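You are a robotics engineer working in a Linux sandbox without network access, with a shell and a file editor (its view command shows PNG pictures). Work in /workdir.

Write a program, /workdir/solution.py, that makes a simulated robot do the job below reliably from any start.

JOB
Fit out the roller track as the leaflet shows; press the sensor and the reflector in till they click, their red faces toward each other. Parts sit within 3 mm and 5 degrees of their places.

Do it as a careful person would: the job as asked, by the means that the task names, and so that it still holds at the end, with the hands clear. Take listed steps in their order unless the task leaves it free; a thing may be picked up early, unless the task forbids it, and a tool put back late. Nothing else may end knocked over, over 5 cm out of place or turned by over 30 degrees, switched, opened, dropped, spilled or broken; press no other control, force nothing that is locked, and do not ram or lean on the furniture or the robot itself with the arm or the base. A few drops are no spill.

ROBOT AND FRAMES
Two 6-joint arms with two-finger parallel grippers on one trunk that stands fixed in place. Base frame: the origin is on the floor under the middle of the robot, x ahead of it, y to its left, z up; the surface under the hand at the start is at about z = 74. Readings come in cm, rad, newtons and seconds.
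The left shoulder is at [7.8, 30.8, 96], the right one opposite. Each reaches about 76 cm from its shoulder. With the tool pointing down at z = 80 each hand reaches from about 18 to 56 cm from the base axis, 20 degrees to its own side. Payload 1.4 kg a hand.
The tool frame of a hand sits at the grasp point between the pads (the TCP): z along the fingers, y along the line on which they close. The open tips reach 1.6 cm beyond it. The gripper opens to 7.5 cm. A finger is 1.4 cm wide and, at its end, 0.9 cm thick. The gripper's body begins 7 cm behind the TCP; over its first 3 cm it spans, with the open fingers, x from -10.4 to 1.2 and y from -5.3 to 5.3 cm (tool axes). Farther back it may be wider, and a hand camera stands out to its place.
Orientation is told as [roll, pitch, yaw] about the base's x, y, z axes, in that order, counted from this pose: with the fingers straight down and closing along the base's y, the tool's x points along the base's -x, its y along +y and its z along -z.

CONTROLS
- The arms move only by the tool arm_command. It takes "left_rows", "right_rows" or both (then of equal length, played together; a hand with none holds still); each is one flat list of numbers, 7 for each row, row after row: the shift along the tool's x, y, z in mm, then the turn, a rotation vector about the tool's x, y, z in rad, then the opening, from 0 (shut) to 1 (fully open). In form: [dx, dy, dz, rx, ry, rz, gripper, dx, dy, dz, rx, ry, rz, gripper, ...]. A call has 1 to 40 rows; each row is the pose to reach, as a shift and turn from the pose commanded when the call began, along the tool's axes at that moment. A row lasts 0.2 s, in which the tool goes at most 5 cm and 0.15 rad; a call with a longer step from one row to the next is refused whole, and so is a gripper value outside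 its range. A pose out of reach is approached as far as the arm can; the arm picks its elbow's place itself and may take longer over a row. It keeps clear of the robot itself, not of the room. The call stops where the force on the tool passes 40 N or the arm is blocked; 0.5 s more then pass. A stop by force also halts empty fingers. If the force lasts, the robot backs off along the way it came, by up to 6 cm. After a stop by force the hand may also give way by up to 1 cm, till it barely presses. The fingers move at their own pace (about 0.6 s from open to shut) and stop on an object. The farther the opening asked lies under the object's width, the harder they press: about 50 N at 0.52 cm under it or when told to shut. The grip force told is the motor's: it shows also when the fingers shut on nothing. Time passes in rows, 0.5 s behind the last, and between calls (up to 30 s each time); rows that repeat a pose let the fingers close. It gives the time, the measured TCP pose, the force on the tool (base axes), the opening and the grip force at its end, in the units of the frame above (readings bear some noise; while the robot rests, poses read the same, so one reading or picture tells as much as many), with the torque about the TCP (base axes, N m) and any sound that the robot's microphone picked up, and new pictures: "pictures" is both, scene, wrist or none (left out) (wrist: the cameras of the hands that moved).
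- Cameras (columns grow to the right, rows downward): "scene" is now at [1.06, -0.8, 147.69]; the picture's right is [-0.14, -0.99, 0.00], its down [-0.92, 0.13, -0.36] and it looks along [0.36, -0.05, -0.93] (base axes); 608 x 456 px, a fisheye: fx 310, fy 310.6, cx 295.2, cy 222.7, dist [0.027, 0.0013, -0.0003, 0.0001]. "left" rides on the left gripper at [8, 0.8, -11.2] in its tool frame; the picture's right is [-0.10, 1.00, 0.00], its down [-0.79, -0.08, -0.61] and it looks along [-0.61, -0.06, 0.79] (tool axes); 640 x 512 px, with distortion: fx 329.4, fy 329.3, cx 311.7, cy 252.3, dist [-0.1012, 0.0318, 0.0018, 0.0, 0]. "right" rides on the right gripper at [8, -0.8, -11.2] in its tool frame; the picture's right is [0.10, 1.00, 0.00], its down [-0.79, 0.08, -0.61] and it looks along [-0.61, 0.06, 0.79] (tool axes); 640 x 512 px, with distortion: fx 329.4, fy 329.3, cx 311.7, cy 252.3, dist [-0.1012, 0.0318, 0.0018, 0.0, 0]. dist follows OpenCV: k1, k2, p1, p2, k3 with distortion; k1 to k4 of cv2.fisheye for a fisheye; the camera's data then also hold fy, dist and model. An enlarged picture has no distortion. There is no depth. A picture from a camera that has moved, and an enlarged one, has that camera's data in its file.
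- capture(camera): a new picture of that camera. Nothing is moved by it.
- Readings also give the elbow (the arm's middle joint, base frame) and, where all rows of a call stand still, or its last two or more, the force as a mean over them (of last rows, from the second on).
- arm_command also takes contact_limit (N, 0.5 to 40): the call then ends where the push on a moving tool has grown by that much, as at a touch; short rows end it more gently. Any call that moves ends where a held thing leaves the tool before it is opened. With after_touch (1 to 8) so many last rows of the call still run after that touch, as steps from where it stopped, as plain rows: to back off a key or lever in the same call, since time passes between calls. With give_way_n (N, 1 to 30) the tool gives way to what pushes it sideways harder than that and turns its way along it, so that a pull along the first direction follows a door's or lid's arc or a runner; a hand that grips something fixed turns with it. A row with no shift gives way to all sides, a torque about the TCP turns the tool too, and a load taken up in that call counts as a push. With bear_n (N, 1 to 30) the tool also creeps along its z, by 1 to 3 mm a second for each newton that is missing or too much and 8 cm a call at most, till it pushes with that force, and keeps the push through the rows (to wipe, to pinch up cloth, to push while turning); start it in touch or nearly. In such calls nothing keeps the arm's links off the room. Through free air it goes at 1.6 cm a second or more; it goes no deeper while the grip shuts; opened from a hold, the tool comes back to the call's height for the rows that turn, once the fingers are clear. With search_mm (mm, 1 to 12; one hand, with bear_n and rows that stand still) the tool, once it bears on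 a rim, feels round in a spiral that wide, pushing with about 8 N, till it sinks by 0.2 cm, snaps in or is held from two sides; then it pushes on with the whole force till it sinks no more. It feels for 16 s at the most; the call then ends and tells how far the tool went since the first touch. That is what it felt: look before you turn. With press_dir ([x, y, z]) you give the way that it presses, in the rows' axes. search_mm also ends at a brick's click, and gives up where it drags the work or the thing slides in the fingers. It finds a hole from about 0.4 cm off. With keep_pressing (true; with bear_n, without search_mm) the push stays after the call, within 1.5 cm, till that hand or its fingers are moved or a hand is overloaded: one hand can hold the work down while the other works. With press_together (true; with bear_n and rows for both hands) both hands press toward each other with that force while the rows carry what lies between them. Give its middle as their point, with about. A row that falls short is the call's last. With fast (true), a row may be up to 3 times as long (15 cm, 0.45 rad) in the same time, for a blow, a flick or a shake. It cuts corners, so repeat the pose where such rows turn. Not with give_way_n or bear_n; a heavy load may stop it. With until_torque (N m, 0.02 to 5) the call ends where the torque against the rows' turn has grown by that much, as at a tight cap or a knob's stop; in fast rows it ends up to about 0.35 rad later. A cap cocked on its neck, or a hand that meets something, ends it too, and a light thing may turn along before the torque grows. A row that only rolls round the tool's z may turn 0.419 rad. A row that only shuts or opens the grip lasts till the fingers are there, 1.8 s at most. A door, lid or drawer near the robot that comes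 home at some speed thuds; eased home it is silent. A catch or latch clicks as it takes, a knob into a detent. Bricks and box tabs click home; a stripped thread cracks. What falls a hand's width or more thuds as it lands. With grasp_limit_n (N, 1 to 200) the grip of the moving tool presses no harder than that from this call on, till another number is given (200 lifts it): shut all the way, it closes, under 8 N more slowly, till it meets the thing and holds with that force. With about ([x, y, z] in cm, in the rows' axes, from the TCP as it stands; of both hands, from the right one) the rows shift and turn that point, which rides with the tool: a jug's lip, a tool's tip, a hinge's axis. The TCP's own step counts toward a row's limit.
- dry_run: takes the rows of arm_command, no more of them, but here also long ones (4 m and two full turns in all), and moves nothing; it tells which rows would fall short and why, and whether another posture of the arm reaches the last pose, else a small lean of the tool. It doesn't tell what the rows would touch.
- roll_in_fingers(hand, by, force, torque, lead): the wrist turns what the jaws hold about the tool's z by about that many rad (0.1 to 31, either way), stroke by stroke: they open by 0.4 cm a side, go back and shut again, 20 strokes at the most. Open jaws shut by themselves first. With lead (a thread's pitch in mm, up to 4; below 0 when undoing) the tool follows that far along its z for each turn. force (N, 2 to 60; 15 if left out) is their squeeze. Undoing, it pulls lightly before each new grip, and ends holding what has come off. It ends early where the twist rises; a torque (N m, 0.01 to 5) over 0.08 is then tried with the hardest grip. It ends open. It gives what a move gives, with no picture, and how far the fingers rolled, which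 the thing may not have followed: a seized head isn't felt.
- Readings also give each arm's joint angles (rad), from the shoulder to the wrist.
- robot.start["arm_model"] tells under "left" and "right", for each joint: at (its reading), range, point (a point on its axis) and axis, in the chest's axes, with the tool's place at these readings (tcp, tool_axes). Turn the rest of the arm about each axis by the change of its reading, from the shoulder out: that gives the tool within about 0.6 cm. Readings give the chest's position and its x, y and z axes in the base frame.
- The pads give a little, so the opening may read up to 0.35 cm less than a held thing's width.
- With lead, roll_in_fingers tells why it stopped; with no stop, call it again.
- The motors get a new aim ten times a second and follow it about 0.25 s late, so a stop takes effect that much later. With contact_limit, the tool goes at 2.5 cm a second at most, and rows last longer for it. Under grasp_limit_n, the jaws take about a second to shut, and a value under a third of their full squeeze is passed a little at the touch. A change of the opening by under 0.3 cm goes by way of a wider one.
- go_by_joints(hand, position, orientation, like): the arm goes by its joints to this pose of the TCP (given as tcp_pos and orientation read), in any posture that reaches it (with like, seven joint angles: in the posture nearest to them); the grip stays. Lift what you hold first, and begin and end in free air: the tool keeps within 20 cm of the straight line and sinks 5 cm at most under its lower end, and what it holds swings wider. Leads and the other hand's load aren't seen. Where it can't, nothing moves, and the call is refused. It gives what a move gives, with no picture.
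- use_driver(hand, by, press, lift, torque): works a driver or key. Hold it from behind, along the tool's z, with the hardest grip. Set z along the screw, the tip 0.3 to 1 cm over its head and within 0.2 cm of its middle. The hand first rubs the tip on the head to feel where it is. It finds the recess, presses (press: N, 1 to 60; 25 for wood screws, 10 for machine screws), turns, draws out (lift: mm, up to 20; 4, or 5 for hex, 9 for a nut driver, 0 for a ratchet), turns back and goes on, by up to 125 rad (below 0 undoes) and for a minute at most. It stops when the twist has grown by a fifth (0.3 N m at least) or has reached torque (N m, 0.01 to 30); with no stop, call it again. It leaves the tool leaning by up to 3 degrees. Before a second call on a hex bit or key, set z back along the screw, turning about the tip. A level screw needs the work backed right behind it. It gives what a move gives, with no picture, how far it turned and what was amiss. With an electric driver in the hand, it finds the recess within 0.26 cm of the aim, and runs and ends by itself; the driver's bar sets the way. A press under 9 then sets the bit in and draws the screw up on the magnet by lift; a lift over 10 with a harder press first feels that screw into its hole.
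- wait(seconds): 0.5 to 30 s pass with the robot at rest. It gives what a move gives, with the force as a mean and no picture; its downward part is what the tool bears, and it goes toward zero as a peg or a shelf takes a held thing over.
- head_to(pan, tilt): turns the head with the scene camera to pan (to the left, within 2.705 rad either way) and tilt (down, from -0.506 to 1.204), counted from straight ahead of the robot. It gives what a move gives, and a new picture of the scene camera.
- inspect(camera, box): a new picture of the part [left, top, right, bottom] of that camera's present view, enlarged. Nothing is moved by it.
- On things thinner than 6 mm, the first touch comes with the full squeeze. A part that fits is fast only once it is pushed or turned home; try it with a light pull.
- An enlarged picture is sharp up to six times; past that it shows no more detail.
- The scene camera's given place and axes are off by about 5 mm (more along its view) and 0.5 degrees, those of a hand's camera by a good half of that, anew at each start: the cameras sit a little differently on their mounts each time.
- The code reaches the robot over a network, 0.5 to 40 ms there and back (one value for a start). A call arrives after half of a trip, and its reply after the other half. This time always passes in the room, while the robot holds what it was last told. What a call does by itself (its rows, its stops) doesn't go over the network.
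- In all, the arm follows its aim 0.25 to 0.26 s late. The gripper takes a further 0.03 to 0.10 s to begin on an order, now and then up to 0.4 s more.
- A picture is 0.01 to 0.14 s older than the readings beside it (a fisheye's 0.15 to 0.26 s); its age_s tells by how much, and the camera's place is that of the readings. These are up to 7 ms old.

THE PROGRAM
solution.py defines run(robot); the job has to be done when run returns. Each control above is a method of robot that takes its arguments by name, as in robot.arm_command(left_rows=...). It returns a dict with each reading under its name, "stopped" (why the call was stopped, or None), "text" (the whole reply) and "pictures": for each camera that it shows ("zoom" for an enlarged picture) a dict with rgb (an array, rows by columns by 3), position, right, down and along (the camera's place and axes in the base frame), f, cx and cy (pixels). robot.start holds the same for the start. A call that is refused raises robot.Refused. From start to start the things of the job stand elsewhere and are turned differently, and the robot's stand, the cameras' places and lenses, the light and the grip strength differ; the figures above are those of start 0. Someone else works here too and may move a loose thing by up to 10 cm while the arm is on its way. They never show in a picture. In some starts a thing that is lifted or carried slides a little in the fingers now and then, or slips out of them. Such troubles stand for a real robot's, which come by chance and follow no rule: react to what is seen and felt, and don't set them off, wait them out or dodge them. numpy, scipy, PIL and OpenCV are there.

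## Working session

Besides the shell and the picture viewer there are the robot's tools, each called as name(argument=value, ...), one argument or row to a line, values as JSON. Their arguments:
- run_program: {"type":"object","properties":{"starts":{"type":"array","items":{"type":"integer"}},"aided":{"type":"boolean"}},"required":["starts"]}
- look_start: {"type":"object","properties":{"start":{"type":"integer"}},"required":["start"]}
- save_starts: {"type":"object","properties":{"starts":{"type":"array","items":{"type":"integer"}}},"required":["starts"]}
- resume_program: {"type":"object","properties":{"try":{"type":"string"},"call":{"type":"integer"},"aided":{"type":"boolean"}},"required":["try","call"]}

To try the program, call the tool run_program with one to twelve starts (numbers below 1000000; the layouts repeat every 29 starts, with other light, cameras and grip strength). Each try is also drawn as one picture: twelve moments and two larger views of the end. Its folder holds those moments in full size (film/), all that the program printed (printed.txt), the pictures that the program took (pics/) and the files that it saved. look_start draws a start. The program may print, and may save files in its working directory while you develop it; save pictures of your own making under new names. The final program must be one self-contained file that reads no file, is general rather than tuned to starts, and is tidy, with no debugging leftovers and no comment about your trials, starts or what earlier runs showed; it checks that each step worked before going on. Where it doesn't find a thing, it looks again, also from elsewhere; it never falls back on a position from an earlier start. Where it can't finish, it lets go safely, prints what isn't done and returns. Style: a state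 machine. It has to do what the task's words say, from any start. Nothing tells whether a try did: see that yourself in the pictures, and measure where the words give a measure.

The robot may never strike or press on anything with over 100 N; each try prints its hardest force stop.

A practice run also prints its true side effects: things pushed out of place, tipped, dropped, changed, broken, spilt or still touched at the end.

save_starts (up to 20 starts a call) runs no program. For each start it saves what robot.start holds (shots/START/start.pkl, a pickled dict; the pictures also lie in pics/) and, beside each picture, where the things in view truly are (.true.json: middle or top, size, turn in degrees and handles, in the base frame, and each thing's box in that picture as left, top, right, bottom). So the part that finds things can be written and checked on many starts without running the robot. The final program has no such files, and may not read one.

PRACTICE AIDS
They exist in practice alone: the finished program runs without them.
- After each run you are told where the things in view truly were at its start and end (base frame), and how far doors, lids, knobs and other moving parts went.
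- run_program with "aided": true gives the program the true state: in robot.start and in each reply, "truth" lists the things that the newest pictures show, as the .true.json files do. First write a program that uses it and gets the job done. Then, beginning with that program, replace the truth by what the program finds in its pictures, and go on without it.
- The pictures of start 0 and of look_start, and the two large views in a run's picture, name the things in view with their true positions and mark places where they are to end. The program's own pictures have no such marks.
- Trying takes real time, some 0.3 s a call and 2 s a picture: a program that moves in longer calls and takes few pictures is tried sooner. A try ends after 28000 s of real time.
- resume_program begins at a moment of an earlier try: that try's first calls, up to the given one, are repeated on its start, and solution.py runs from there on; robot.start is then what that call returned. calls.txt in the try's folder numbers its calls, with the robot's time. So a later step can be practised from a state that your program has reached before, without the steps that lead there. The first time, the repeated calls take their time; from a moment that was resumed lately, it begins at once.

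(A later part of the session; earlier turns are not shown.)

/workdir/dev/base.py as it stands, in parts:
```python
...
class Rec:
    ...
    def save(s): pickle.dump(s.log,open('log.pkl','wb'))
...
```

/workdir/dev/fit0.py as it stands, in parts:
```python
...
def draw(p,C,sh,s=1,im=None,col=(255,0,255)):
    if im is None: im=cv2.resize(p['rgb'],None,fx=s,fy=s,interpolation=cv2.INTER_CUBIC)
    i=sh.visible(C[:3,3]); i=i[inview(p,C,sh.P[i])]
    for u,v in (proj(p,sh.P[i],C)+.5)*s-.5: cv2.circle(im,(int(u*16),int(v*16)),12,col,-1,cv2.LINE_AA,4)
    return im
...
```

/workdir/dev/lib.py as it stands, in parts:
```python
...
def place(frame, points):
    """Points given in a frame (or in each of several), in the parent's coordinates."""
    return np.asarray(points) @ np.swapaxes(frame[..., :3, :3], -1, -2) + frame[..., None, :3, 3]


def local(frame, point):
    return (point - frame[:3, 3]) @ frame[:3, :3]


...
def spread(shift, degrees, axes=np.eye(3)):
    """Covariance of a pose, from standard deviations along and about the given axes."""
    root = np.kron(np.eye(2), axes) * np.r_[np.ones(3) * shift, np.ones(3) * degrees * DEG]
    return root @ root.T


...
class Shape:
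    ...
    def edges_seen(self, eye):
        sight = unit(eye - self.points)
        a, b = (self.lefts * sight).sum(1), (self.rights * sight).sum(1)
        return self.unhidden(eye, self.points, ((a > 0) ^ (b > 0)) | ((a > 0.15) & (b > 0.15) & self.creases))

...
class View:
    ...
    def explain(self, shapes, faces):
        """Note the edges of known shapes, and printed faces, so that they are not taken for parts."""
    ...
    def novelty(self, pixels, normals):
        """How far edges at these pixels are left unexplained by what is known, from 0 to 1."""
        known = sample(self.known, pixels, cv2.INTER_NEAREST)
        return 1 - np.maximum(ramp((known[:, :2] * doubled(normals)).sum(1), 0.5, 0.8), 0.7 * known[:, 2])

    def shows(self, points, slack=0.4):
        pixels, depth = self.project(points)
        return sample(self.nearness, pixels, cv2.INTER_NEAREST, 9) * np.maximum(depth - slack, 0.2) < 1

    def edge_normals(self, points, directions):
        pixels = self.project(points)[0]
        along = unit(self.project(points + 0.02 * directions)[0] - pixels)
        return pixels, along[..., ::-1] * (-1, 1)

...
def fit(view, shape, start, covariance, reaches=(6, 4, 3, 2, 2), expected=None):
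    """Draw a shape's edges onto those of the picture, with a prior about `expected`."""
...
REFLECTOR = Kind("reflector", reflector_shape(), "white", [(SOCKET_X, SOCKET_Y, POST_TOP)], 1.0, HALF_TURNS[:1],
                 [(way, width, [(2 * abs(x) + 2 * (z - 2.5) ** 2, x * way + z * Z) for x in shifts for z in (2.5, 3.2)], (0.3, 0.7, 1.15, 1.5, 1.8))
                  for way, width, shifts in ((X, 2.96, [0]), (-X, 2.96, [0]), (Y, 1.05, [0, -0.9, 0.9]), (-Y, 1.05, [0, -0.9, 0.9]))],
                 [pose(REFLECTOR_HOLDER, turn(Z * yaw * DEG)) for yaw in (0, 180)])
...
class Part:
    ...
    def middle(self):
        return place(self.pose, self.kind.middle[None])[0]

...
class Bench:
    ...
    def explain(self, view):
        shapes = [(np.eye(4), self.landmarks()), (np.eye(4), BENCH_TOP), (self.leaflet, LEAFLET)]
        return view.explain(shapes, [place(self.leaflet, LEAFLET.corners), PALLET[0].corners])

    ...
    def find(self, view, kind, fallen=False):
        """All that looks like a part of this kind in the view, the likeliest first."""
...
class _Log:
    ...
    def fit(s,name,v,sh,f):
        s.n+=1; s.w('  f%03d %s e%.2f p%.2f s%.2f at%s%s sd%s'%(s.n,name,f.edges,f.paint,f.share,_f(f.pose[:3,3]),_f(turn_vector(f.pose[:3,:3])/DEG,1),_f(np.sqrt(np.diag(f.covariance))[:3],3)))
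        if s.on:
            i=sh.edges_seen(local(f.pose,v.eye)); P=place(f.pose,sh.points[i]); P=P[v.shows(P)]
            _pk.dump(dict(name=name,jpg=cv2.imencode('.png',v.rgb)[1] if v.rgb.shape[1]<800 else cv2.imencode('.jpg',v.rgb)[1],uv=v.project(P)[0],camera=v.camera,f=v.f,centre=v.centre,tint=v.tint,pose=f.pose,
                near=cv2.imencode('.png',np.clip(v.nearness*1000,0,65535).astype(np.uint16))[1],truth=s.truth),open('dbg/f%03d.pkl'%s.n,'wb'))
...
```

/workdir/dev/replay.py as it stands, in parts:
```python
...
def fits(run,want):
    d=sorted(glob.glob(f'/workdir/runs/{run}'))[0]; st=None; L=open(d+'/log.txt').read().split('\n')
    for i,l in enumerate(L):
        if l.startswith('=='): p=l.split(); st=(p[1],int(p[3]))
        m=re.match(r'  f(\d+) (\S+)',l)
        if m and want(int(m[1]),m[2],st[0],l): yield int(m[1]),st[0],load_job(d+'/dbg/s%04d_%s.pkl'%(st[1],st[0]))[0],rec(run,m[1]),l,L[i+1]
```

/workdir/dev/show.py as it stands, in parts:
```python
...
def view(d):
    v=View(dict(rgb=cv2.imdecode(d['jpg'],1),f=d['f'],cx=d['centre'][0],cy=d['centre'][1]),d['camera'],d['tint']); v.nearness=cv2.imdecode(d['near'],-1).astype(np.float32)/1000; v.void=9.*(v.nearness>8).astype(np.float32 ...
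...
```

View /workdir/pics/show.png

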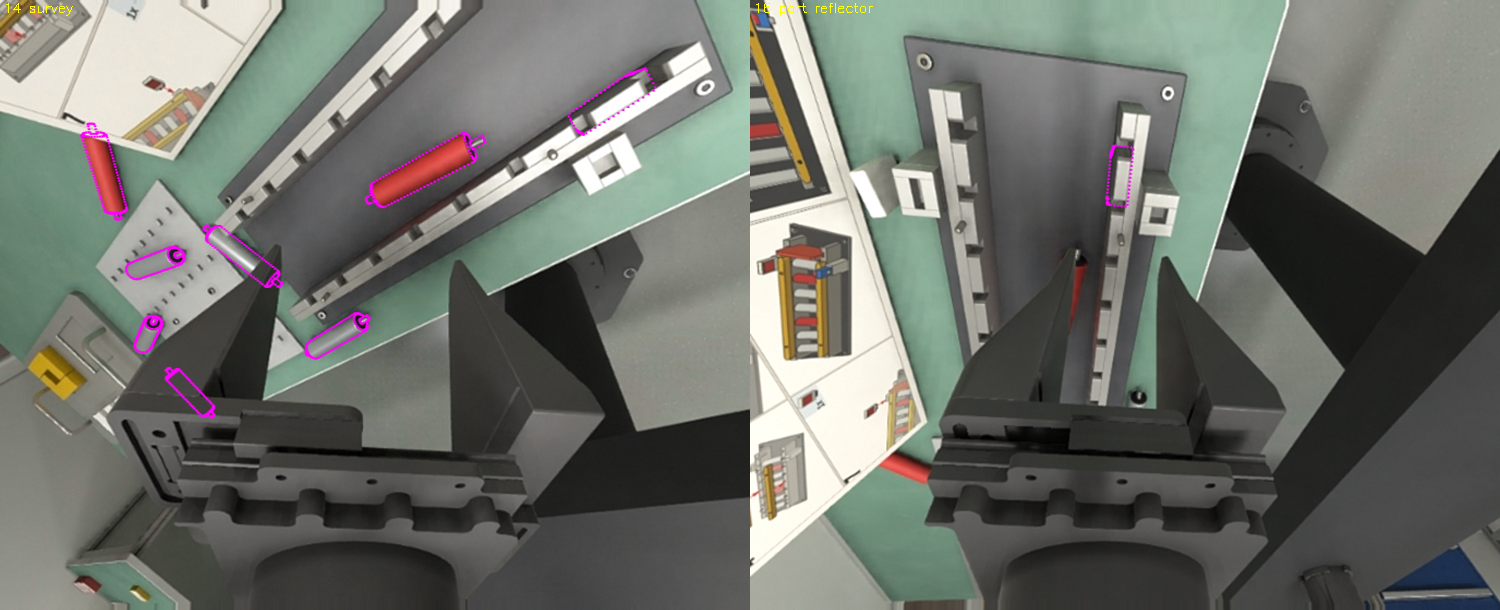

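View /workdir/pics/show2.png

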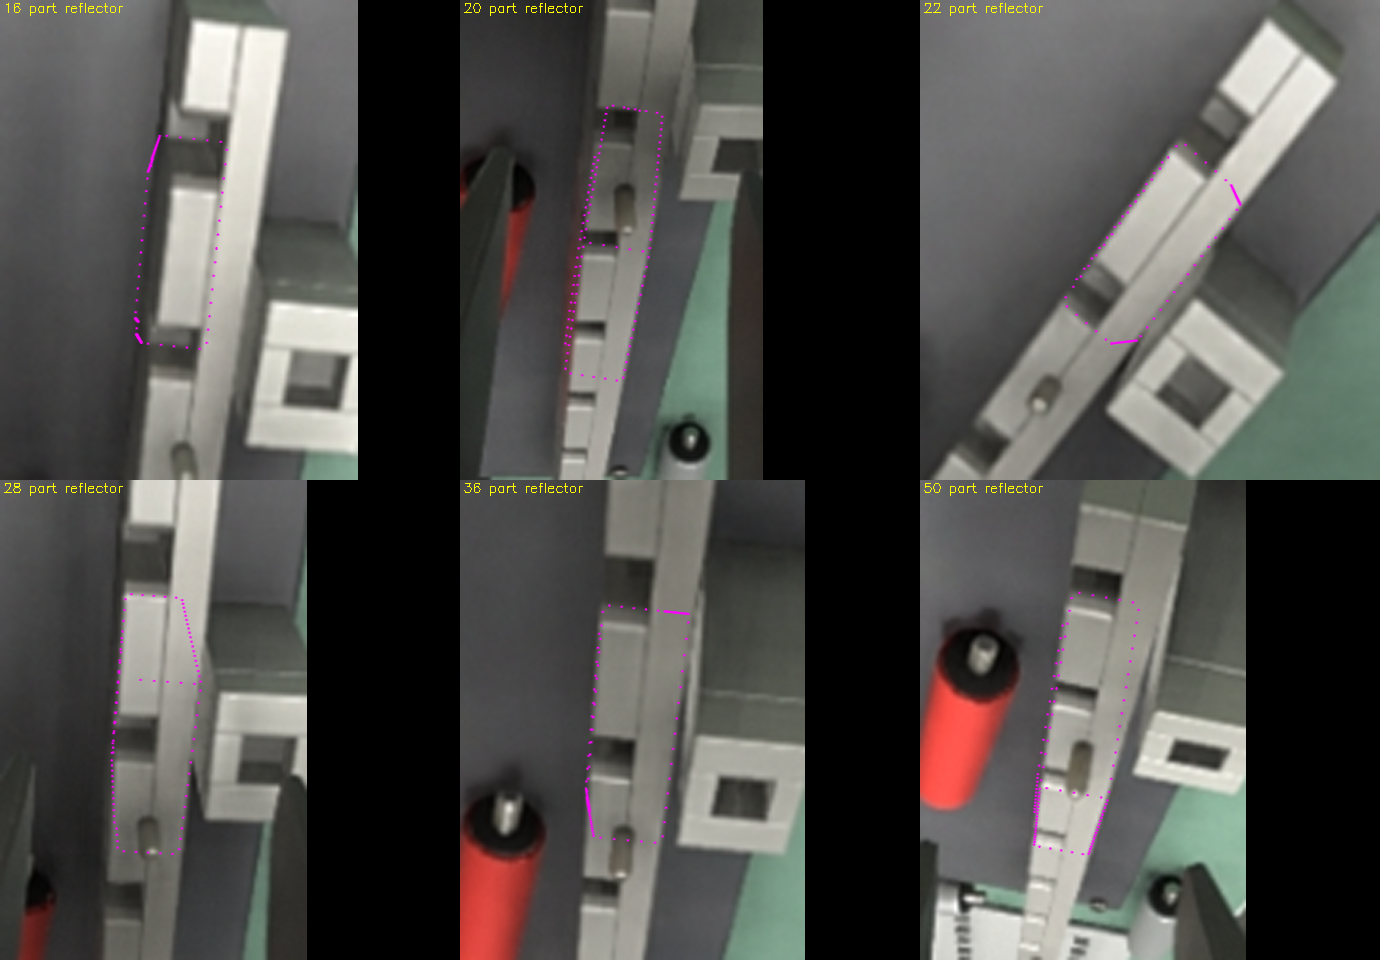

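```bash
cd /workdir && cat src/30_vision.py
```

```text
# ------------------------------------------------------------------------------------ vision


def camera_pose(picture):
    axes = np.array([picture["right"], picture["down"], picture["along"]]).T
    return pose(picture["position"], Rotation.from_matrix(axes).as_matrix())


def lens(picture, rays):
    """Pixels of the camera's own, distorted picture for rays in its axes."""
    x, y = rays[..., 0] / rays[..., 2], rays[..., 1] / rays[..., 2]
    k, square = picture.get("dist"), x * x + y * y
    if picture.get("model") == "fisheye":
        radius = np.sqrt(square) + 1e-12
        angle = np.arctan(radius)
        scale = angle * np.polyval([k[3], k[2], k[1], k[0], 1], angle**2) / radius
        x, y = x * scale, y * scale
    elif k is not None:
        scale = np.polyval([k[4], k[1], k[0], 1], square)
        x, y = (x * scale + 2 * k[2] * x * y + k[3] * (square + 2 * x * x),
                y * scale + 2 * k[3] * x * y + k[2] * (square + 2 * y * y))
    return np.stack([picture["f"] * x + picture["cx"], picture.get("fy", picture["f"]) * y + picture["cy"]], -1)


def sample(image, pixels, how=cv2.INTER_LINEAR, outside=0.0):
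    """The image's values at an array of pixels."""
    flat = pixels.reshape(-1, 2).astype(np.float32)
    padded = np.pad(flat, ((0, -len(flat) % 256 + 256), (0, 0))).reshape(-1, 256, 2)
    values = cv2.remap(image, padded, None, how, borderValue=(outside,) * 4)
    return values.reshape((-1,) + image.shape[2:])[:len(flat)].reshape(pixels.shape[:-1] + image.shape[2:])


def ramp(values, zero, one):
    return np.clip((values - zero) / (one - zero), 0, 1)


def mosaic(wide, pieces, f=1300.0):
    """One picture out of enlarged pieces of a wide one, with their brightness evened out."""
    frames = [np.array([[-p["cx"], -p["cy"]], [p["rgb"].shape[1] - p["cx"], p["rgb"].shape[0] - p["cy"]]]) * f / p["f"] for p in pieces]
    low, high = np.min(frames, (0, 1)), np.max(frames, (0, 1))
    columns, rows = (high - low).astype(int)
    total, weight = np.zeros((rows, columns, 3), np.float32), np.full((rows, columns, 1), 1e-6, np.float32)
    for piece in pieces:
        height, width = piece["rgb"].shape[:2]
        probes = lattice(span(8, width - 8, 12), span(8, height - 8, 12), [0])
        rays = (probes - (piece["cx"], piece["cy"], -piece["f"])) / piece["f"]
        gain = np.median((sample(wide["rgb"], lens(wide, rays)) + 1.0) / (sample(piece["rgb"], probes[:, :2]) + 1.0), 0)
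        scale = f / piece["f"]
        warp = np.array([[scale, 0, -low[0] - scale * piece["cx"]], [0, scale, -low[1] - scale * piece["cy"]]])
        feather = np.minimum.outer(*[np.minimum(np.arange(n), np.arange(n)[::-1]) ** 2 for n in (height, width)]).astype(np.float32)
        feather = cv2.warpAffine(feather, warp, (columns, rows))[..., None]
        total += feather * gain * cv2.warpAffine(piece["rgb"], warp, (columns, rows), flags=cv2.INTER_CUBIC, borderMode=cv2.BORDER_REPLICATE)
        weight += feather
    return {"rgb": np.clip(total / weight, 0, 255).astype(np.uint8), "f": f, "cx": -low[0], "cy": -low[1], "blank": weight[..., 0] < 9}


def doubled(normals):
    """Directions with their angle doubled, so that opposite ones become equal."""
    return np.c_[normals[:, 0] ** 2 - normals[:, 1] ** 2, 2 * normals[:, 0] * normals[:, 1]].astype(np.float32)


class View:
    """A picture with its lens distortion removed, the camera's pose, and what blocks its sight."""

    def __init__(self, picture, camera, tint=(1, 1, 1)):
        border = 0 if picture.get("dist") is None else 24
        rows, columns = picture["rgb"].shape[:2]
        self.camera, self.tint, self.f = camera, np.float32(tint), float(picture["f"])
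        self.centre = np.array([picture["cx"], picture["cy"]]) + border
        self.size = (rows + 2 * border, columns + 2 * border)
        source = lens(picture, self.rays(0, self.size[0], 0, self.size[1])).astype(np.float32)
        self.rgb = cv2.remap(picture["rgb"], source, None, cv2.INTER_CUBIC, borderMode=cv2.BORDER_REPLICATE)
        self.tones = cv2.GaussianBlur(16 * np.sqrt(self.rgb.astype(np.float32) + 8), (0, 0), 0.6)
        blank = ((source < 3) | (source > (columns - 4, rows - 4))).any(-1) | picture.get("blank", False)
        self.void = 9 * blank.astype(np.float32)
        self.nearness = self.void
        self.known = np.zeros(self.size + (3,), np.float32)
        self.cache, self.least_paint = {}, 0.0

    def rays(self, top, bottom, left, right):
        u, v = np.meshgrid(np.arange(left, right) - self.centre[0], np.arange(top, bottom) - self.centre[1])
        return np.dstack([u / self.f, v / self.f, np.ones(u.shape)]).astype(np.float32)

    @property
    def eye(self):
        return self.camera[:3, 3]

    def project(self, points):
        """Pixels and depths of world points."""
        seen = local(self.camera, points)
        depth = np.maximum(seen[..., 2], 0.2)
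        return seen[..., :2] / depth[..., None] * self.f + self.centre, depth

    def block(self, things):
        """Note what stands in the way: pairs of a pose and solids. Nearness is one over depth."""
        nearness = self.void.copy()
        for frame, solids in things:
            into = inverse(self.camera) @ frame
            for solid in solids:
                pixels, depth = self.project(place(frame, solid.corners))
                low, high = np.zeros(2), np.array(self.size[::-1])
                if depth.min() > 0.2:
                    low, high = np.maximum(low, pixels.min(0)), np.minimum(high, pixels.max(0) + 2)
                (left, top), (right, bottom) = low.astype(int), high.astype(int)
                if left >= right or top >= bottom or depth.max() <= 0.2:
                    continue
                normals = solid.normals @ into[:3, :3].T
                heights = solid.offsets - normals @ into[:3, 3]
                slopes = self.rays(top, bottom, left, right) @ (-normals / (heights[:, None] + 1e-9)).T.astype(np.float32)
                front = slopes[..., heights > 0].min(-1, initial=9)
                back = slopes[..., heights <= 0].max(-1, initial=0)
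                window = nearness[top:bottom, left:right]
                np.maximum(window, np.where(front > back, front, 0), out=window)
        self.nearness = cv2.dilate(nearness, np.ones((7, 7), np.uint8))
        return self

    def explain(self, shapes, faces):
        """Note the edges of known shapes, and printed faces, so that they are not taken for parts."""
        for frame, shape in shapes:
            index = shape.edges_seen(local(frame, self.eye))
            index = index[self.shows(place(frame, shape.points[index]))]
            points, half = place(frame, shape.points[index]), shape.directions[index] @ frame[:3, :3].T
            values = doubled(self.edge_normals(points, half)[1]).tolist()
            ends = [self.project(points + way * shape.step * shape.weights[index, None] * half)[0] for way in (-0.5, 0.5)]
            for a, b, value in zip(*np.round(ends).astype(int).tolist(), values):
                cv2.line(self.known, a, b, value + [0], 3)
        self.cache.pop("grain", None)
        for corners in faces:
            pixels, depth = self.project(corners)
            if depth.min() > 1:
                cv2.fillConvexPoly(self.known, cv2.convexHull(np.round(pixels).astype(np.int32)), (0, 0, 1))
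        return self

    def novelty(self, pixels, normals):
        """How far edges at these pixels are left unexplained by what is known, from 0 to 1."""
        known = sample(self.known, pixels, cv2.INTER_NEAREST)
        return 1 - np.maximum(ramp((known[:, :2] * doubled(normals)).sum(1), 0.5, 0.8), 0.7 * known[:, 2])

    def shows(self, points, slack=0.4):
        pixels, depth = self.project(points)
        return sample(self.nearness, pixels, cv2.INTER_NEAREST, 9) * np.maximum(depth - slack, 0.2) < 1

    def edge_normals(self, points, directions):
        pixels = self.project(points)[0]
        along = unit(self.project(points + 0.02 * directions)[0] - pixels)
        return pixels, along[..., ::-1] * (-1, 1)

    def edges_near(self, pixels, normals, reach):
        """Offset and contrast of the likeliest edge across each pixel, within `reach` pixels."""
        steps = span(-reach - 1, reach + 1, 0.5)
        lines = pixels[:, None] + steps[:, None] * normals[:, None]
        along = normals[:, None, ::-1] * (1, -1)
        profile = sum(sample(self.tones, lines + k * along, cv2.INTER_CUBIC) for k in (-1.5, 0, 1.5)) / 3
        slope = np.sqrt(((profile[:, 2:] - profile[:, :-2]) ** 2).mean(-1))
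        before, here, after = slope[:, :-2], slope[:, 1:-1], slope[:, 2:]
        steps = steps[2:-2]
        merit = ((here >= before) & (here > after)) * np.sqrt(here) * np.exp(-0.5 * (steps / (0.6 * reach)) ** 2)
        best = (np.arange(len(pixels)), merit.argmax(1))
        found = merit[best] > 0
        fine = 0.25 * (before - after)[best] / np.minimum((before - 2 * here + after)[best], -1e-6)
        return steps[best[1]] + np.where(found, fine, 0), here[best] * found

    def grain(self, blur):
        """Edge direction (as a doubled angle) times edge strength, blurred by so many pixels."""
        if "grain" not in self.cache:
            dx, dy = cv2.Sobel(self.tones, -1, 1, 0) / 8, cv2.Sobel(self.tones, -1, 0, 1) / 8
            grain = np.dstack([(dx * dx - dy * dy).mean(-1), (2 * dx * dy).mean(-1)])
            self.cache["grain"] = grain / ((dx * dx + dy * dy).mean(-1, keepdims=True) + 9) * (self.void == 0)[..., None]
            explained = np.maximum(ramp((unit(grain) * self.known[..., :2]).sum(-1), 0.5, 0.8), self.known[..., 2])
            self.cache["grain"] *= 1 - 0.85 * explained[..., None]
        return cv2.GaussianBlur(self.cache["grain"], (0, 0), blur)

    def measure_tint(self, otherwise):
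        """The camera's colour cast, from the track's grey rails, if enough of them shows."""
        points = lattice([-5.7, 5.7], span(-15, 15, 0.4), [RAIL_TOP])
        colours = sample(self.rgb, self.project(points[self.shows(points)])[0]) + 1.0
        return np.float32(np.median(colours / colours.mean(1, keepdims=True), 0) if len(colours) > 30 else otherwise)

    def paint(self, name):
        """How much each pixel looks like the paint, from 0 to 1."""
        if "hsv" not in self.cache:
            self.cache["hsv"] = cv2.split(cv2.cvtColor(cv2.GaussianBlur(self.rgb / self.tint, (3, 3), 0), cv2.COLOR_RGB2HSV))
        if name not in self.cache:
            hue, saturation, value = self.cache["hsv"]
            if name in HUES:
                middle, half = HUES[name]
                off = np.abs((hue - middle + 180) % 360 - 180)
                likeness = ramp(off, half + 6, half) * ramp(saturation, 0.35, 0.5) * ramp(value, 20, 35)
            elif name in ("black", "dark"):
                likeness = ramp(value, 85, 55) if name == "black" else ramp(value, 130, 85)
            elif name == "mat":
                likeness = ramp(np.abs(hue - 145), 55, 40) * ramp(saturation, 0.1, 0.18)
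            elif name == "white":
                likeness = ramp(saturation, 0.5, 0.3) * (1 - 0.7 * self.paint("mat")) * (0.6 * ramp(value, 40, 70) + 0.4 * ramp(value, 110, 170))
            else:
                likeness = ramp(saturation, 0.32, 0.22) * (1 - self.paint("mat")) * ramp(value, 35, 60)
            self.cache[name] = likeness.astype(np.float32)
        return self.cache[name]


HUES = {"red": (0, 10), "glass": (5, 22), "orange": (13, 8), "yellow": (46, 10), "blue": (212, 14)}


class Fit:
    """A shape's pose as a view shows it."""

    def __init__(self, frame, covariance, edges=0.0, paint=0.0, share=0.0):
        self.pose, self.covariance = frame, covariance
        self.edges, self.paint, self.share = edges, paint, share

    @property
    def merit(self):
        return self.edges * self.paint * self.share**0.3


def fit(view, shape, start, covariance, reaches=(6, 4, 3, 2, 2), expected=None):
    """Draw a shape's edges onto those of the picture, with a prior about `expected`."""
    frame, prior = start, np.linalg.inv(covariance)
    expected = start if expected is None else expected
    firmness, eye, seen = prior, np.full(3, np.inf), None
    for reach in reaches:
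        if np.linalg.norm(local(frame, view.eye) - eye) > 0.4:
            eye = local(frame, view.eye)
            seen = shape.edges_seen(eye)
        index = seen[view.shows(place(frame, shape.points[seen]))]
        if len(index) < 8:
            return Fit(start, covariance)
        pixels, normals = view.edge_normals(place(frame, shape.points[index]), shape.directions[index] @ frame[:3, :3].T)
        offsets, contrast = view.edges_near(pixels, normals, reach)
        targets = pixels + offsets[:, None] * normals
        weights = shape.weights[index] * contrast**2 / (contrast**2 + 25)
        for _ in range(3):
            points = place(frame, shape.points[index])
            pixels, depth = view.project(points)
            misses = ((targets - pixels) * normals).sum(1)
            pull = np.c_[normals * view.f, -((pixels - view.centre) * normals).sum(1)] @ view.camera[:3, :3].T / depth[:, None]
            jacobian = np.c_[pull, np.cross(points - frame[:3, 3], pull)]
            robust = weights / (1 + (misses / (0.25 * reach)) ** 2) / (0.6 * reach) ** 2
            firmness = jacobian.T @ (robust[:, None] * jacobian) + prior
            frame = nudged(frame, np.linalg.solve(firmness, jacobian.T @ (robust * misses) + prior @ gap(expected, frame)))
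    counted = shape.weights[index] * view.novelty(pixels, normals)
    matched = counted * contrast**2 / (contrast**2 + 12) * np.exp(-0.5 * (misses / 0.9) ** 2)
    return Fit(frame, np.linalg.inv(firmness), all_round(pixels, normals, matched, counted),
               max(paint_match(view, shape, frame), view.least_paint), shape.weights[index].sum() / shape.weights[seen].sum())


def all_round(pixels, normals, matched, counted):
    """The share of edges that match, counting for less if one of the four sides has none."""
    outward = pixels - pixels.mean(0)
    normals = normals * np.sign((normals * outward).sum(1, keepdims=True) + 1e-9)
    along, across = np.linalg.eigh(outward.T @ outward)[1].T
    side = np.round(np.arctan2(normals @ across, normals @ along) / (np.pi / 2)).astype(int) % 4
    shares = (np.bincount(side, matched, 4) + 0.6) / (np.bincount(side, counted, 4) + 2)
    return np.sqrt(matched.sum() / (counted.sum() + 8) * np.sqrt(np.prod(np.sort(shares)[:2])))


def paint_match(view, shape, frame):
    """How well the picture has the shape's colours where its faces would be."""
    if not len(shape.spots):
        return 1.0
    index = shape.spots_seen(local(frame, view.eye))
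    index = index[view.shows(place(frame, shape.spots[index]))]
    pixels = view.project(place(frame, shape.spots[index]))[0]
    match, total = 0.0, 1e-6
    for name in np.unique(shape.paints[index]):
        values = sample(view.paint(name), pixels[shape.paints[index] == name])
        weight = np.sqrt(len(values))
        match, total = match + weight * values.mean(), total + weight
    return match / total


def outline_scores(view, grain, shape, frames):
    """How well the picture's edges agree with the shape at each of some nearby poses."""
    middle = frames[len(frames) // 2]
    index = shape.edges_seen(local(middle, view.eye))
    ticks = np.cumsum(shape.weights[index])
    index = index[np.searchsorted(ticks, np.linspace(0.5, ticks[-1] - 0.5, int(min(48 + ticks[-1] / 6, ticks[-1]))))]
    normals = view.edge_normals(place(middle, shape.points[index]), shape.directions[index] @ middle[:3, :3].T)[1]
    into = (inverse(view.camera) @ frames).astype(np.float32)
    points = np.c_[shape.points[index], np.ones(len(index))].T.astype(np.float32)
    x, y, depth = (into[:, row] @ points for row in range(3))
    scale = view.f / np.maximum(depth, 0.5)
    u, v = x * scale + float(view.centre[0]), y * scale + float(view.centre[1])
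    shown = cv2.remap(view.nearness, u, v, cv2.INTER_NEAREST, borderValue=9) * (depth - 0.4) < 1
    agreement = cv2.remap(grain, u, v, cv2.INTER_NEAREST) * shown[..., None]
    return agreement.reshape(len(frames), -1) @ doubled(normals).ravel() / (shown.sum(1) + 0.3 * len(index))


def best_apart(shape, frames, scores, count, distance):
    """The best of the poses, leaving out those that put the shape about where a better one does."""
    order = np.argsort(-scores)[:150 * count]
    size = np.abs(shape.corners).max(0)
    marks, chosen = place(frames[order], np.diag(size)), []
    while len(order) and len(chosen) < count:
        chosen.append(frames[order[0]])
        apart = np.linalg.norm(marks - marks[0], axis=2).max(1) > distance
        order, marks = order[apart], marks[apart]
    return chosen


def fit_widely(view, shape, expected, covariance, tries=2400, count=6):
    """Fit a shape whose pose may be too far off for its edges to be matched at once.

    Random poses are scored on a blurred picture; the best are narrowed down on sharper ones.
    """
    steps = np.random.default_rng(0).multivariate_normal(np.zeros(6), 1.3 * covariance, tries)
    marks = shape.points[view.shows(place(expected, shape.points), slack=np.inf)]
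    marks = marks[::len(marks) // 60 + 1]
    if not len(marks):
        return Fit(expected, covariance)
    moved = view.project(place(nudged(expected, steps[:60]), marks))[0] - view.project(place(expected, marks))[0]
    blur, starts = np.clip(np.median(np.linalg.norm(moved, axis=-1)) / 3.5, 2.0, 8.0), [expected]
    while blur > 1:
        frames = np.vstack([nudged(start, piece) for start, piece in zip(starts, np.array_split(steps, len(starts)))])
        frames[tries // 2] = expected
        scores = outline_scores(view, view.grain(blur), shape, frames)
        starts = best_apart(shape, frames, scores, 20 if 0.55 * blur > 1 else count, 0.1 * blur)
        blur, steps = 0.55 * blur, 0.45 * steps
    fits = [fit(view, shape, start, covariance, (3, 2, 2), expected) for start in starts]
    best = max(fits, key=lambda found: found.merit)
    fits = [best] + [fit(view, shape, start, covariance, expected=expected) for start in (expected, best.pose)]
    return max(fits, key=lambda found: found.merit)


def fit_either(view, shape, beliefs, tries=2400):
    """Fit by each belief (a pose and its covariance). A later one has to fit clearly better to win.

    Each fit is also tried shifted sideways, since a highlight or a shadow may have passed for an edge.
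    """
    fits = []
    for expected, covariance in beliefs:
        found = fit_widely(view, shape, expected, covariance, tries)
        across = unit(np.cross(found.pose[:3, np.ptp(shape.corners, axis=0).argmax()], found.pose[:3, 3] - view.eye))
        shifts = np.outer([-1.2, -0.6, 0.6, 1.2], across) * np.sqrt(across @ covariance[:3, :3] @ across)
        shifted = max((fit(view, shape, start, covariance, (4, 3, 2, 2), expected) for start in pose(shifts) @ found.pose), key=lambda other: other.merit)
        fits.append(shifted if shifted.merit > 1.1 * found.merit else found)
    return max(enumerate(fits), key=lambda entry: entry[1].merit * 0.9 ** entry[0])[1]


def search(view, shape, spots, attitudes, count, middle=np.zeros(3), step=0.3):
    """The poses at which the outline agrees best, trying every attitude with the middle at every spot."""
    spots = spots[view.shows(spots, slack=np.inf)]
    if not len(spots):
        return []
    distance = np.median(view.project(spots)[1])
    grain = view.grain(np.clip(0.55 * step * view.f / distance, 1.0, 4.0))
    cells = np.unique(np.floor(spots[:, :2] / (step * (10 + 0.4 * distance))), axis=0, return_inverse=True)[1].ravel()
    frames, scores = [], []
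    for group, attitude in itertools.product(range(cells.max() + 1), attitudes):
        tried = pose(spots[cells == group] - attitude @ middle, attitude)
        score = outline_scores(view, grain, shape, tried)
        best = np.argsort(-score)[:25]
        frames.append(tried[best])
        scores.append(score[best])
    return best_apart(shape, np.vstack(frames), np.concatenate(scores), count, 1.5)
```

```bash
cd /workdir && cat src/devlog.py dev/replay.py dev/go.py dev/tk.py | cut -c1-260
```

```text
import pickle as _pk, time as _tm, os as _os, io as _io
class _Robot:
    def __init__(s,r): s._r=r; s.start=r.start; s.Refused=r.Refused
    def __getattr__(s,n):
        f=getattr(s._r,n)
        def g(**k):
            out=f(**k); LOG.calls+=1; LOG.t=out.get('t',LOG.t)
            if out.get('truth'): LOG.truth=out['truth']
            if n=='capture': LOG.pic=list(out['pictures'].values())[0]
            return out
        return g
def _pid(o):
    if isinstance(o,Kind): return ('kind',KINDS.index(o))
    if isinstance(o,_Robot): return ('robot',)
    if isinstance(o,Relief): return ('none',)
    if isinstance(o,np.ndarray):
        if o.shape==(4,4):
            for i,k in enumerate(KINDS):
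                for j,g in enumerate(k.places):
                    if g is o: return ('place',i,j)
        if o.size>100000 and o.dtype!=np.uint8: return ('none',)
def dump(obj,fn):
    p=_pk.Pickler(open(fn,'wb')); p.persistent_id=_pid; p.dump(obj)
def load(fn,robot=None):
    u=_pk.Unpickler(open(fn,'rb')); u.persistent_load=lambda i: KINDS[i[1]] if i[0]=='kind' else robot if i[0]=='robot' else KINDS[i[1]].places[i[2]] if i[0]=='place' else None
    return u.load()
def load_job(fn,robot=None):
    job,name=load(fn,robot)
    if job.bench: job.bench.fixed=Bench(job.bench.leaflet,job.arms[0].base).fixed; job.bench and setattr(job.bench,"shoulders",(job.arms[0].base,SHOULDERS))
    return job,name
def _f(v,n=2): return '['+' '.join('%.*f'%(n,x) for x in np.ravel(v))+']'
class _Log:
    skip=(); on=False; calls=0; t=0; truth=None; n=0; pic=None; job=None
    def begin(s,robot):
        s.on=True; s.f=open('log.txt','w'); s.t0=_tm.time(); _os.makedirs('dbg',exist_ok=True); s.calls=0; s.n=0; return _Robot(robot)
    def w(s,x):
        if s.on: s.f.write(x+'\n'); s.f.flush()
        elif getattr(s,'echo',0): print(x)
    def state(s,job,st):
        s.job=job; s.w('== %s call %d t %.0f real %.0f'%(st.__name__,s.calls,s.t,_tm.time()-s.t0))
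        dump((job,st.__name__),'dbg/s%04d_%s.pkl'%(s.calls,st.__name__))
    def call(s,arm,piece,o):
        r=arm.reply; x=[l for l in r['text'].split('\n') if not any(l.startswith(k) for k in('t:','left joints allow','right joints allow','left_','right_','chest','head ','truth','pictures'))]
        s.w('  c%d %s n%d %s at%s lag%s w%.2f F%s %s'%(s.calls,arm.side[0],len(piece),{k:v for k,v in o.items() if k!='press_dir'} or '',_f(arm.tool[:3,3]),_f(gap(arm.tool_at(piece[-1]),arm.tool)[:3]),arm.reading('width'),_f(arm.reading('contact_force'),0),' /
        if s.on: _pk.dump((s.calls,arm.side,piece[-1],arm.joints,arm.reading('contact_force'),arm.reading('wrist_torque')),open('dbg/calls.pkl','ab'))
    def note(s,name,v):
        v=np.array(v,float)
        s.w('  # %s %s'%(name,_f(v[:3])+_f(v[3:]/DEG,1) if v.shape==(6,) else _f(v)))
    def text(s,*a):
        if a[-1]!='moves': s.w('  # '+' '.join(map(str,a)))
    def move(s,m):
        t=m.source@m.grip; T=m.source if m.target is None else m.target; u=T@m.grip
        g=m.grip; d=(m.part.kind.middle[2]-g[2,3])/g[2,2]
        s.w('  MOVE %s %s from %s to %s%s cost %.1f tilt %d/%d spin %d pad %s depth %.2f gap %.2f/%.2f'%(m.part.kind.name,m.arm.side,_f(m.part.middle,1),_f(T[:3,3],1),' SWING %.0f'%np.degrees(np.arcsin(m.turn[1,0])) if m.target is None else ' ASIDE'*(m.seat is
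    def fit(s,name,v,sh,f):
        s.n+=1; s.w('  f%03d %s e%.2f p%.2f s%.2f at%s%s sd%s'%(s.n,name,f.edges,f.paint,f.share,_f(f.pose[:3,3]),_f(turn_vector(f.pose[:3,:3])/DEG,1),_f(np.sqrt(np.diag(f.covariance))[:3],3)))
        if s.on:
            i=sh.edges_seen(local(f.pose,v.eye)); P=place(f.pose,sh.points[i]); P=P[v.shows(P)]
            _pk.dump(dict(name=name,jpg=cv2.imencode('.png',v.rgb)[1] if v.rgb.shape[1]<800 else cv2.imencode('.jpg',v.rgb)[1],uv=v.project(P)[0],camera=v.camera,f=v.f,centre=v.centre,tint=v.tint,pose=f.pose,
                near=cv2.imencode('.png',np.clip(v.nearness*1000,0,65535).astype(np.uint16))[1],truth=s.truth),open('dbg/f%03d.pkl'%s.n,'wb'))
    def parts(s,name,v,parts):
        s.n+=1; s.w('  f%03d %s '%(s.n,name)+'; '.join('%s %s m%.2f'%(p.kind.name[:3],_f(p.middle,1),p.merit) for p in parts if p.seat is None))
        if s.on:
            uv=[np.zeros((0,2))]+[v.project(place(p.pose,p.kind.shape.points[p.kind.shape.edges_seen(local(p.pose,v.eye))]))[0] for p in parts]
            _pk.dump(dict(name=name,jpg=cv2.imencode('.jpg',v.rgb,[1,97])[1],uv=np.vstack(uv),camera=v.camera,f=v.f,centre=v.centre,tint=v.tint,pose=None,near=cv2.imencode('.png',np.clip(v.nearness*1000,0,65535).astype(np.uint16))[1],truth=s.truth),open('dbg/f
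LOG=_Log()
# iterate over logged fits of a run together with the job state that preceded them
from tk import *
from show import rec, view
import re
def fits(run,want):
    d=sorted(glob.glob(f'/workdir/runs/{run}'))[0]; st=None; L=open(d+'/log.txt').read().split('\n')
    for i,l in enumerate(L):
        if l.startswith('=='): p=l.split(); st=(p[1],int(p[3]))
        m=re.match(r'  f(\d+) (\S+)',l)
        if m and want(int(m[1]),m[2],st[0],l): yield int(m[1]),st[0],load_job(d+'/dbg/s%04d_%s.pkl'%(st[1],st[0]))[0],rec(run,m[1]),l,L[i+1]
import lib,traceback,json,os,glob
def run(robot):
    cfg=json.load(open('/workdir/dev/cfg.json')); L=lib.LOG; L.skip=[lib.KINDS[i] for i in cfg.get('skip',[])]
    robot=L.begin(robot); lib.cv2.setNumThreads(1); L.w("env "+str({k:v for k,v in os.environ.items() if "THREAD" in k}))
    try:
        if cfg.get('resume'):
            fn=glob.glob('/workdir/runs/%s*/dbg/s%04d_%s*.pkl'%tuple(cfg['resume']))[0]; job,name=lib.load_job(fn,robot); L.calls=cfg['resume'][1]
            job.work(getattr(job,name))
        else: lib.run(robot)
    except Exception: L.w(traceback.format_exc()); print(traceback.format_exc()[-600:])
import os; os.environ["OMP_NUM_THREADS"]=os.environ["OPENBLAS_NUM_THREADS"]="1"
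import sys; sys.path.insert(0,'/workdir/dev')
from lib import *
cv2.setNumThreads(1)
import pickle,glob,time
np.set_printoptions(precision=2,suppress=True,linewidth=170)
def save(fn,rgb): cv2.imwrite('/workdir/pics/'+fn,np.ascontiguousarray(rgb[:,:,::-1]))
def data(s): return pickle.load(open(sorted(glob.glob(f'/workdir/runs/01[23]_start{s}/D.pkl'))[-1],'rb'))
def tile(ims,cols):
    h=max(i.shape[0] for i in ims); w=max(i.shape[1] for i in ims)
    ims=[np.pad(i,((0,h-i.shape[0]),(0,w-i.shape[1]),(0,0))) for i in ims]; ims+=[ims[0]*0]*(-len(ims)%cols)
    return np.vstack([np.hstack(ims[k:k+cols]) for k in range(0,len(ims),cols)])
def ortho(views,z,x0,x1,y0,y1,s):
    P=lattice(np.arange(x1,x0,-1/s),np.arange(y1,y0,-1/s),[z]).reshape(len(np.arange(x1,x0,-1/s)),-1,3); out=np.zeros(P.shape,np.uint8)
    for v in views:
        uv=v.project(P)[0]; ok=sample(v.void,uv,cv2.INTER_NEAREST,9)==0; out[ok]=sample(v.rgb,uv)[ok]
    return out
def draw(im,v,sh,fr,col=(255,0,255),s=1):
    i=sh.edges_seen(local(fr,v.eye)); P=place(fr,sh.points[i]); P=P[v.shows(P)]
    for u,w in (v.project(P)[0]+.5)*s-.5: cv2.circle(im,(int(u*16),int(w*16)),10,col,-1,cv2.LINE_AA,4)
    return im
```

```bash
cd /workdir/dev && cat > ghost1.py <<'E'
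from replay import *
import lib
run=sys.argv[1]; lo,hi=int(sys.argv[2]),int(sys.argv[3])
def novel(v,sh,fr):
    i=sh.edges_seen(local(fr,v.eye)); i=i[v.shows(place(fr,sh.points[i]))]
    px,n=v.edge_normals(place(fr,sh.points[i]),sh.directions[i]@fr[:3,:3].T)
    return (sh.weights[i]*v.novelty(px,n)).sum()/sh.weights[i].sum()
ims=[]
for n,st,job,d,l,nx in fits(run,lambda n,name,st,l: lo<=n<=hi and ('part reflector' in l or name=='survey')):
    v=view(d); v.least_paint=.7*(d['name']!='survey')
    if d['name']=='survey':
        job.bench.explain(v); t=time.time(); ps=job.bench.find(v,REFLECTOR,True); print(n,[(p.middle.round(1),round(p.merit,2),round(novel(v,p.kind.shape,p.pose),2)) for p in ps],time.time()-t)
        im=v.rgb.copy(); im[np.abs(v.known[...,:2]).sum(-1)>0]//=2
        for p in ps[:1]: draw(im,v,p.kind.shape,p.pose)
        save('show.png',cv2.resize(np.hstack([im[:250,400:],v.rgb[:250,400:]]),None,fx=2.5,fy=2.5,interpolation=cv2.INTER_CUBIC)); continue
    f0=fit(v,REFLECTOR.shape,d['pose'],spread(.01,.05),(2,))
    job.bench.explain(v)
    f1=fit(v,REFLECTOR.shape,d['pose'],spread(.01,.05),(2,))
    print(n,st,'%.2f -> %.2f novel %.2f'%(f0.merit,f1.merit,novel(v,REFLECTOR.shape,d['pose'])))
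E
python ghost1.py 035_start95 14 60
```

```text
14 [(array([ -4.1, -11.7,   8.1]), np.float64(0.39), np.float64(0.91)), (array([-4.4, -8.5,  6.6]), np.float64(0.32), np.float64(0.95)), (array([-9.6, 17.3,  2.9]), np.float64(0.3), np.float64(0.96))] 8.897521257400513
16 approach 0.32 -> 0.32 novel 0.98
20 grasp 0.29 -> 0.14 novel 0.70
22 seek 0.33 -> 0.25 novel 0.59
24 approach 0.30 -> 0.13 novel 0.77
28 grasp 0.30 -> 0.17 novel 0.75
30 approach 0.31 -> 0.21 novel 0.83
34 grasp 0.25 -> 0.15 novel 0.46
36 approach 0.23 -> 0.16 novel 0.46
40 grasp 0.33 -> 0.26 novel 0.61
42 approach 0.26 -> 0.13 novel 0.61
46 approach 0.33 -> 0.19 novel 0.38
50 grasp 0.39 -> 0.18 novel 0.36
52 approach 0.23 -> 0.17 novel 0.80
56 grasp 0.25 -> 0.13 novel 0.61
58 approach 0.29 -> 0.11 novel 0.31
```

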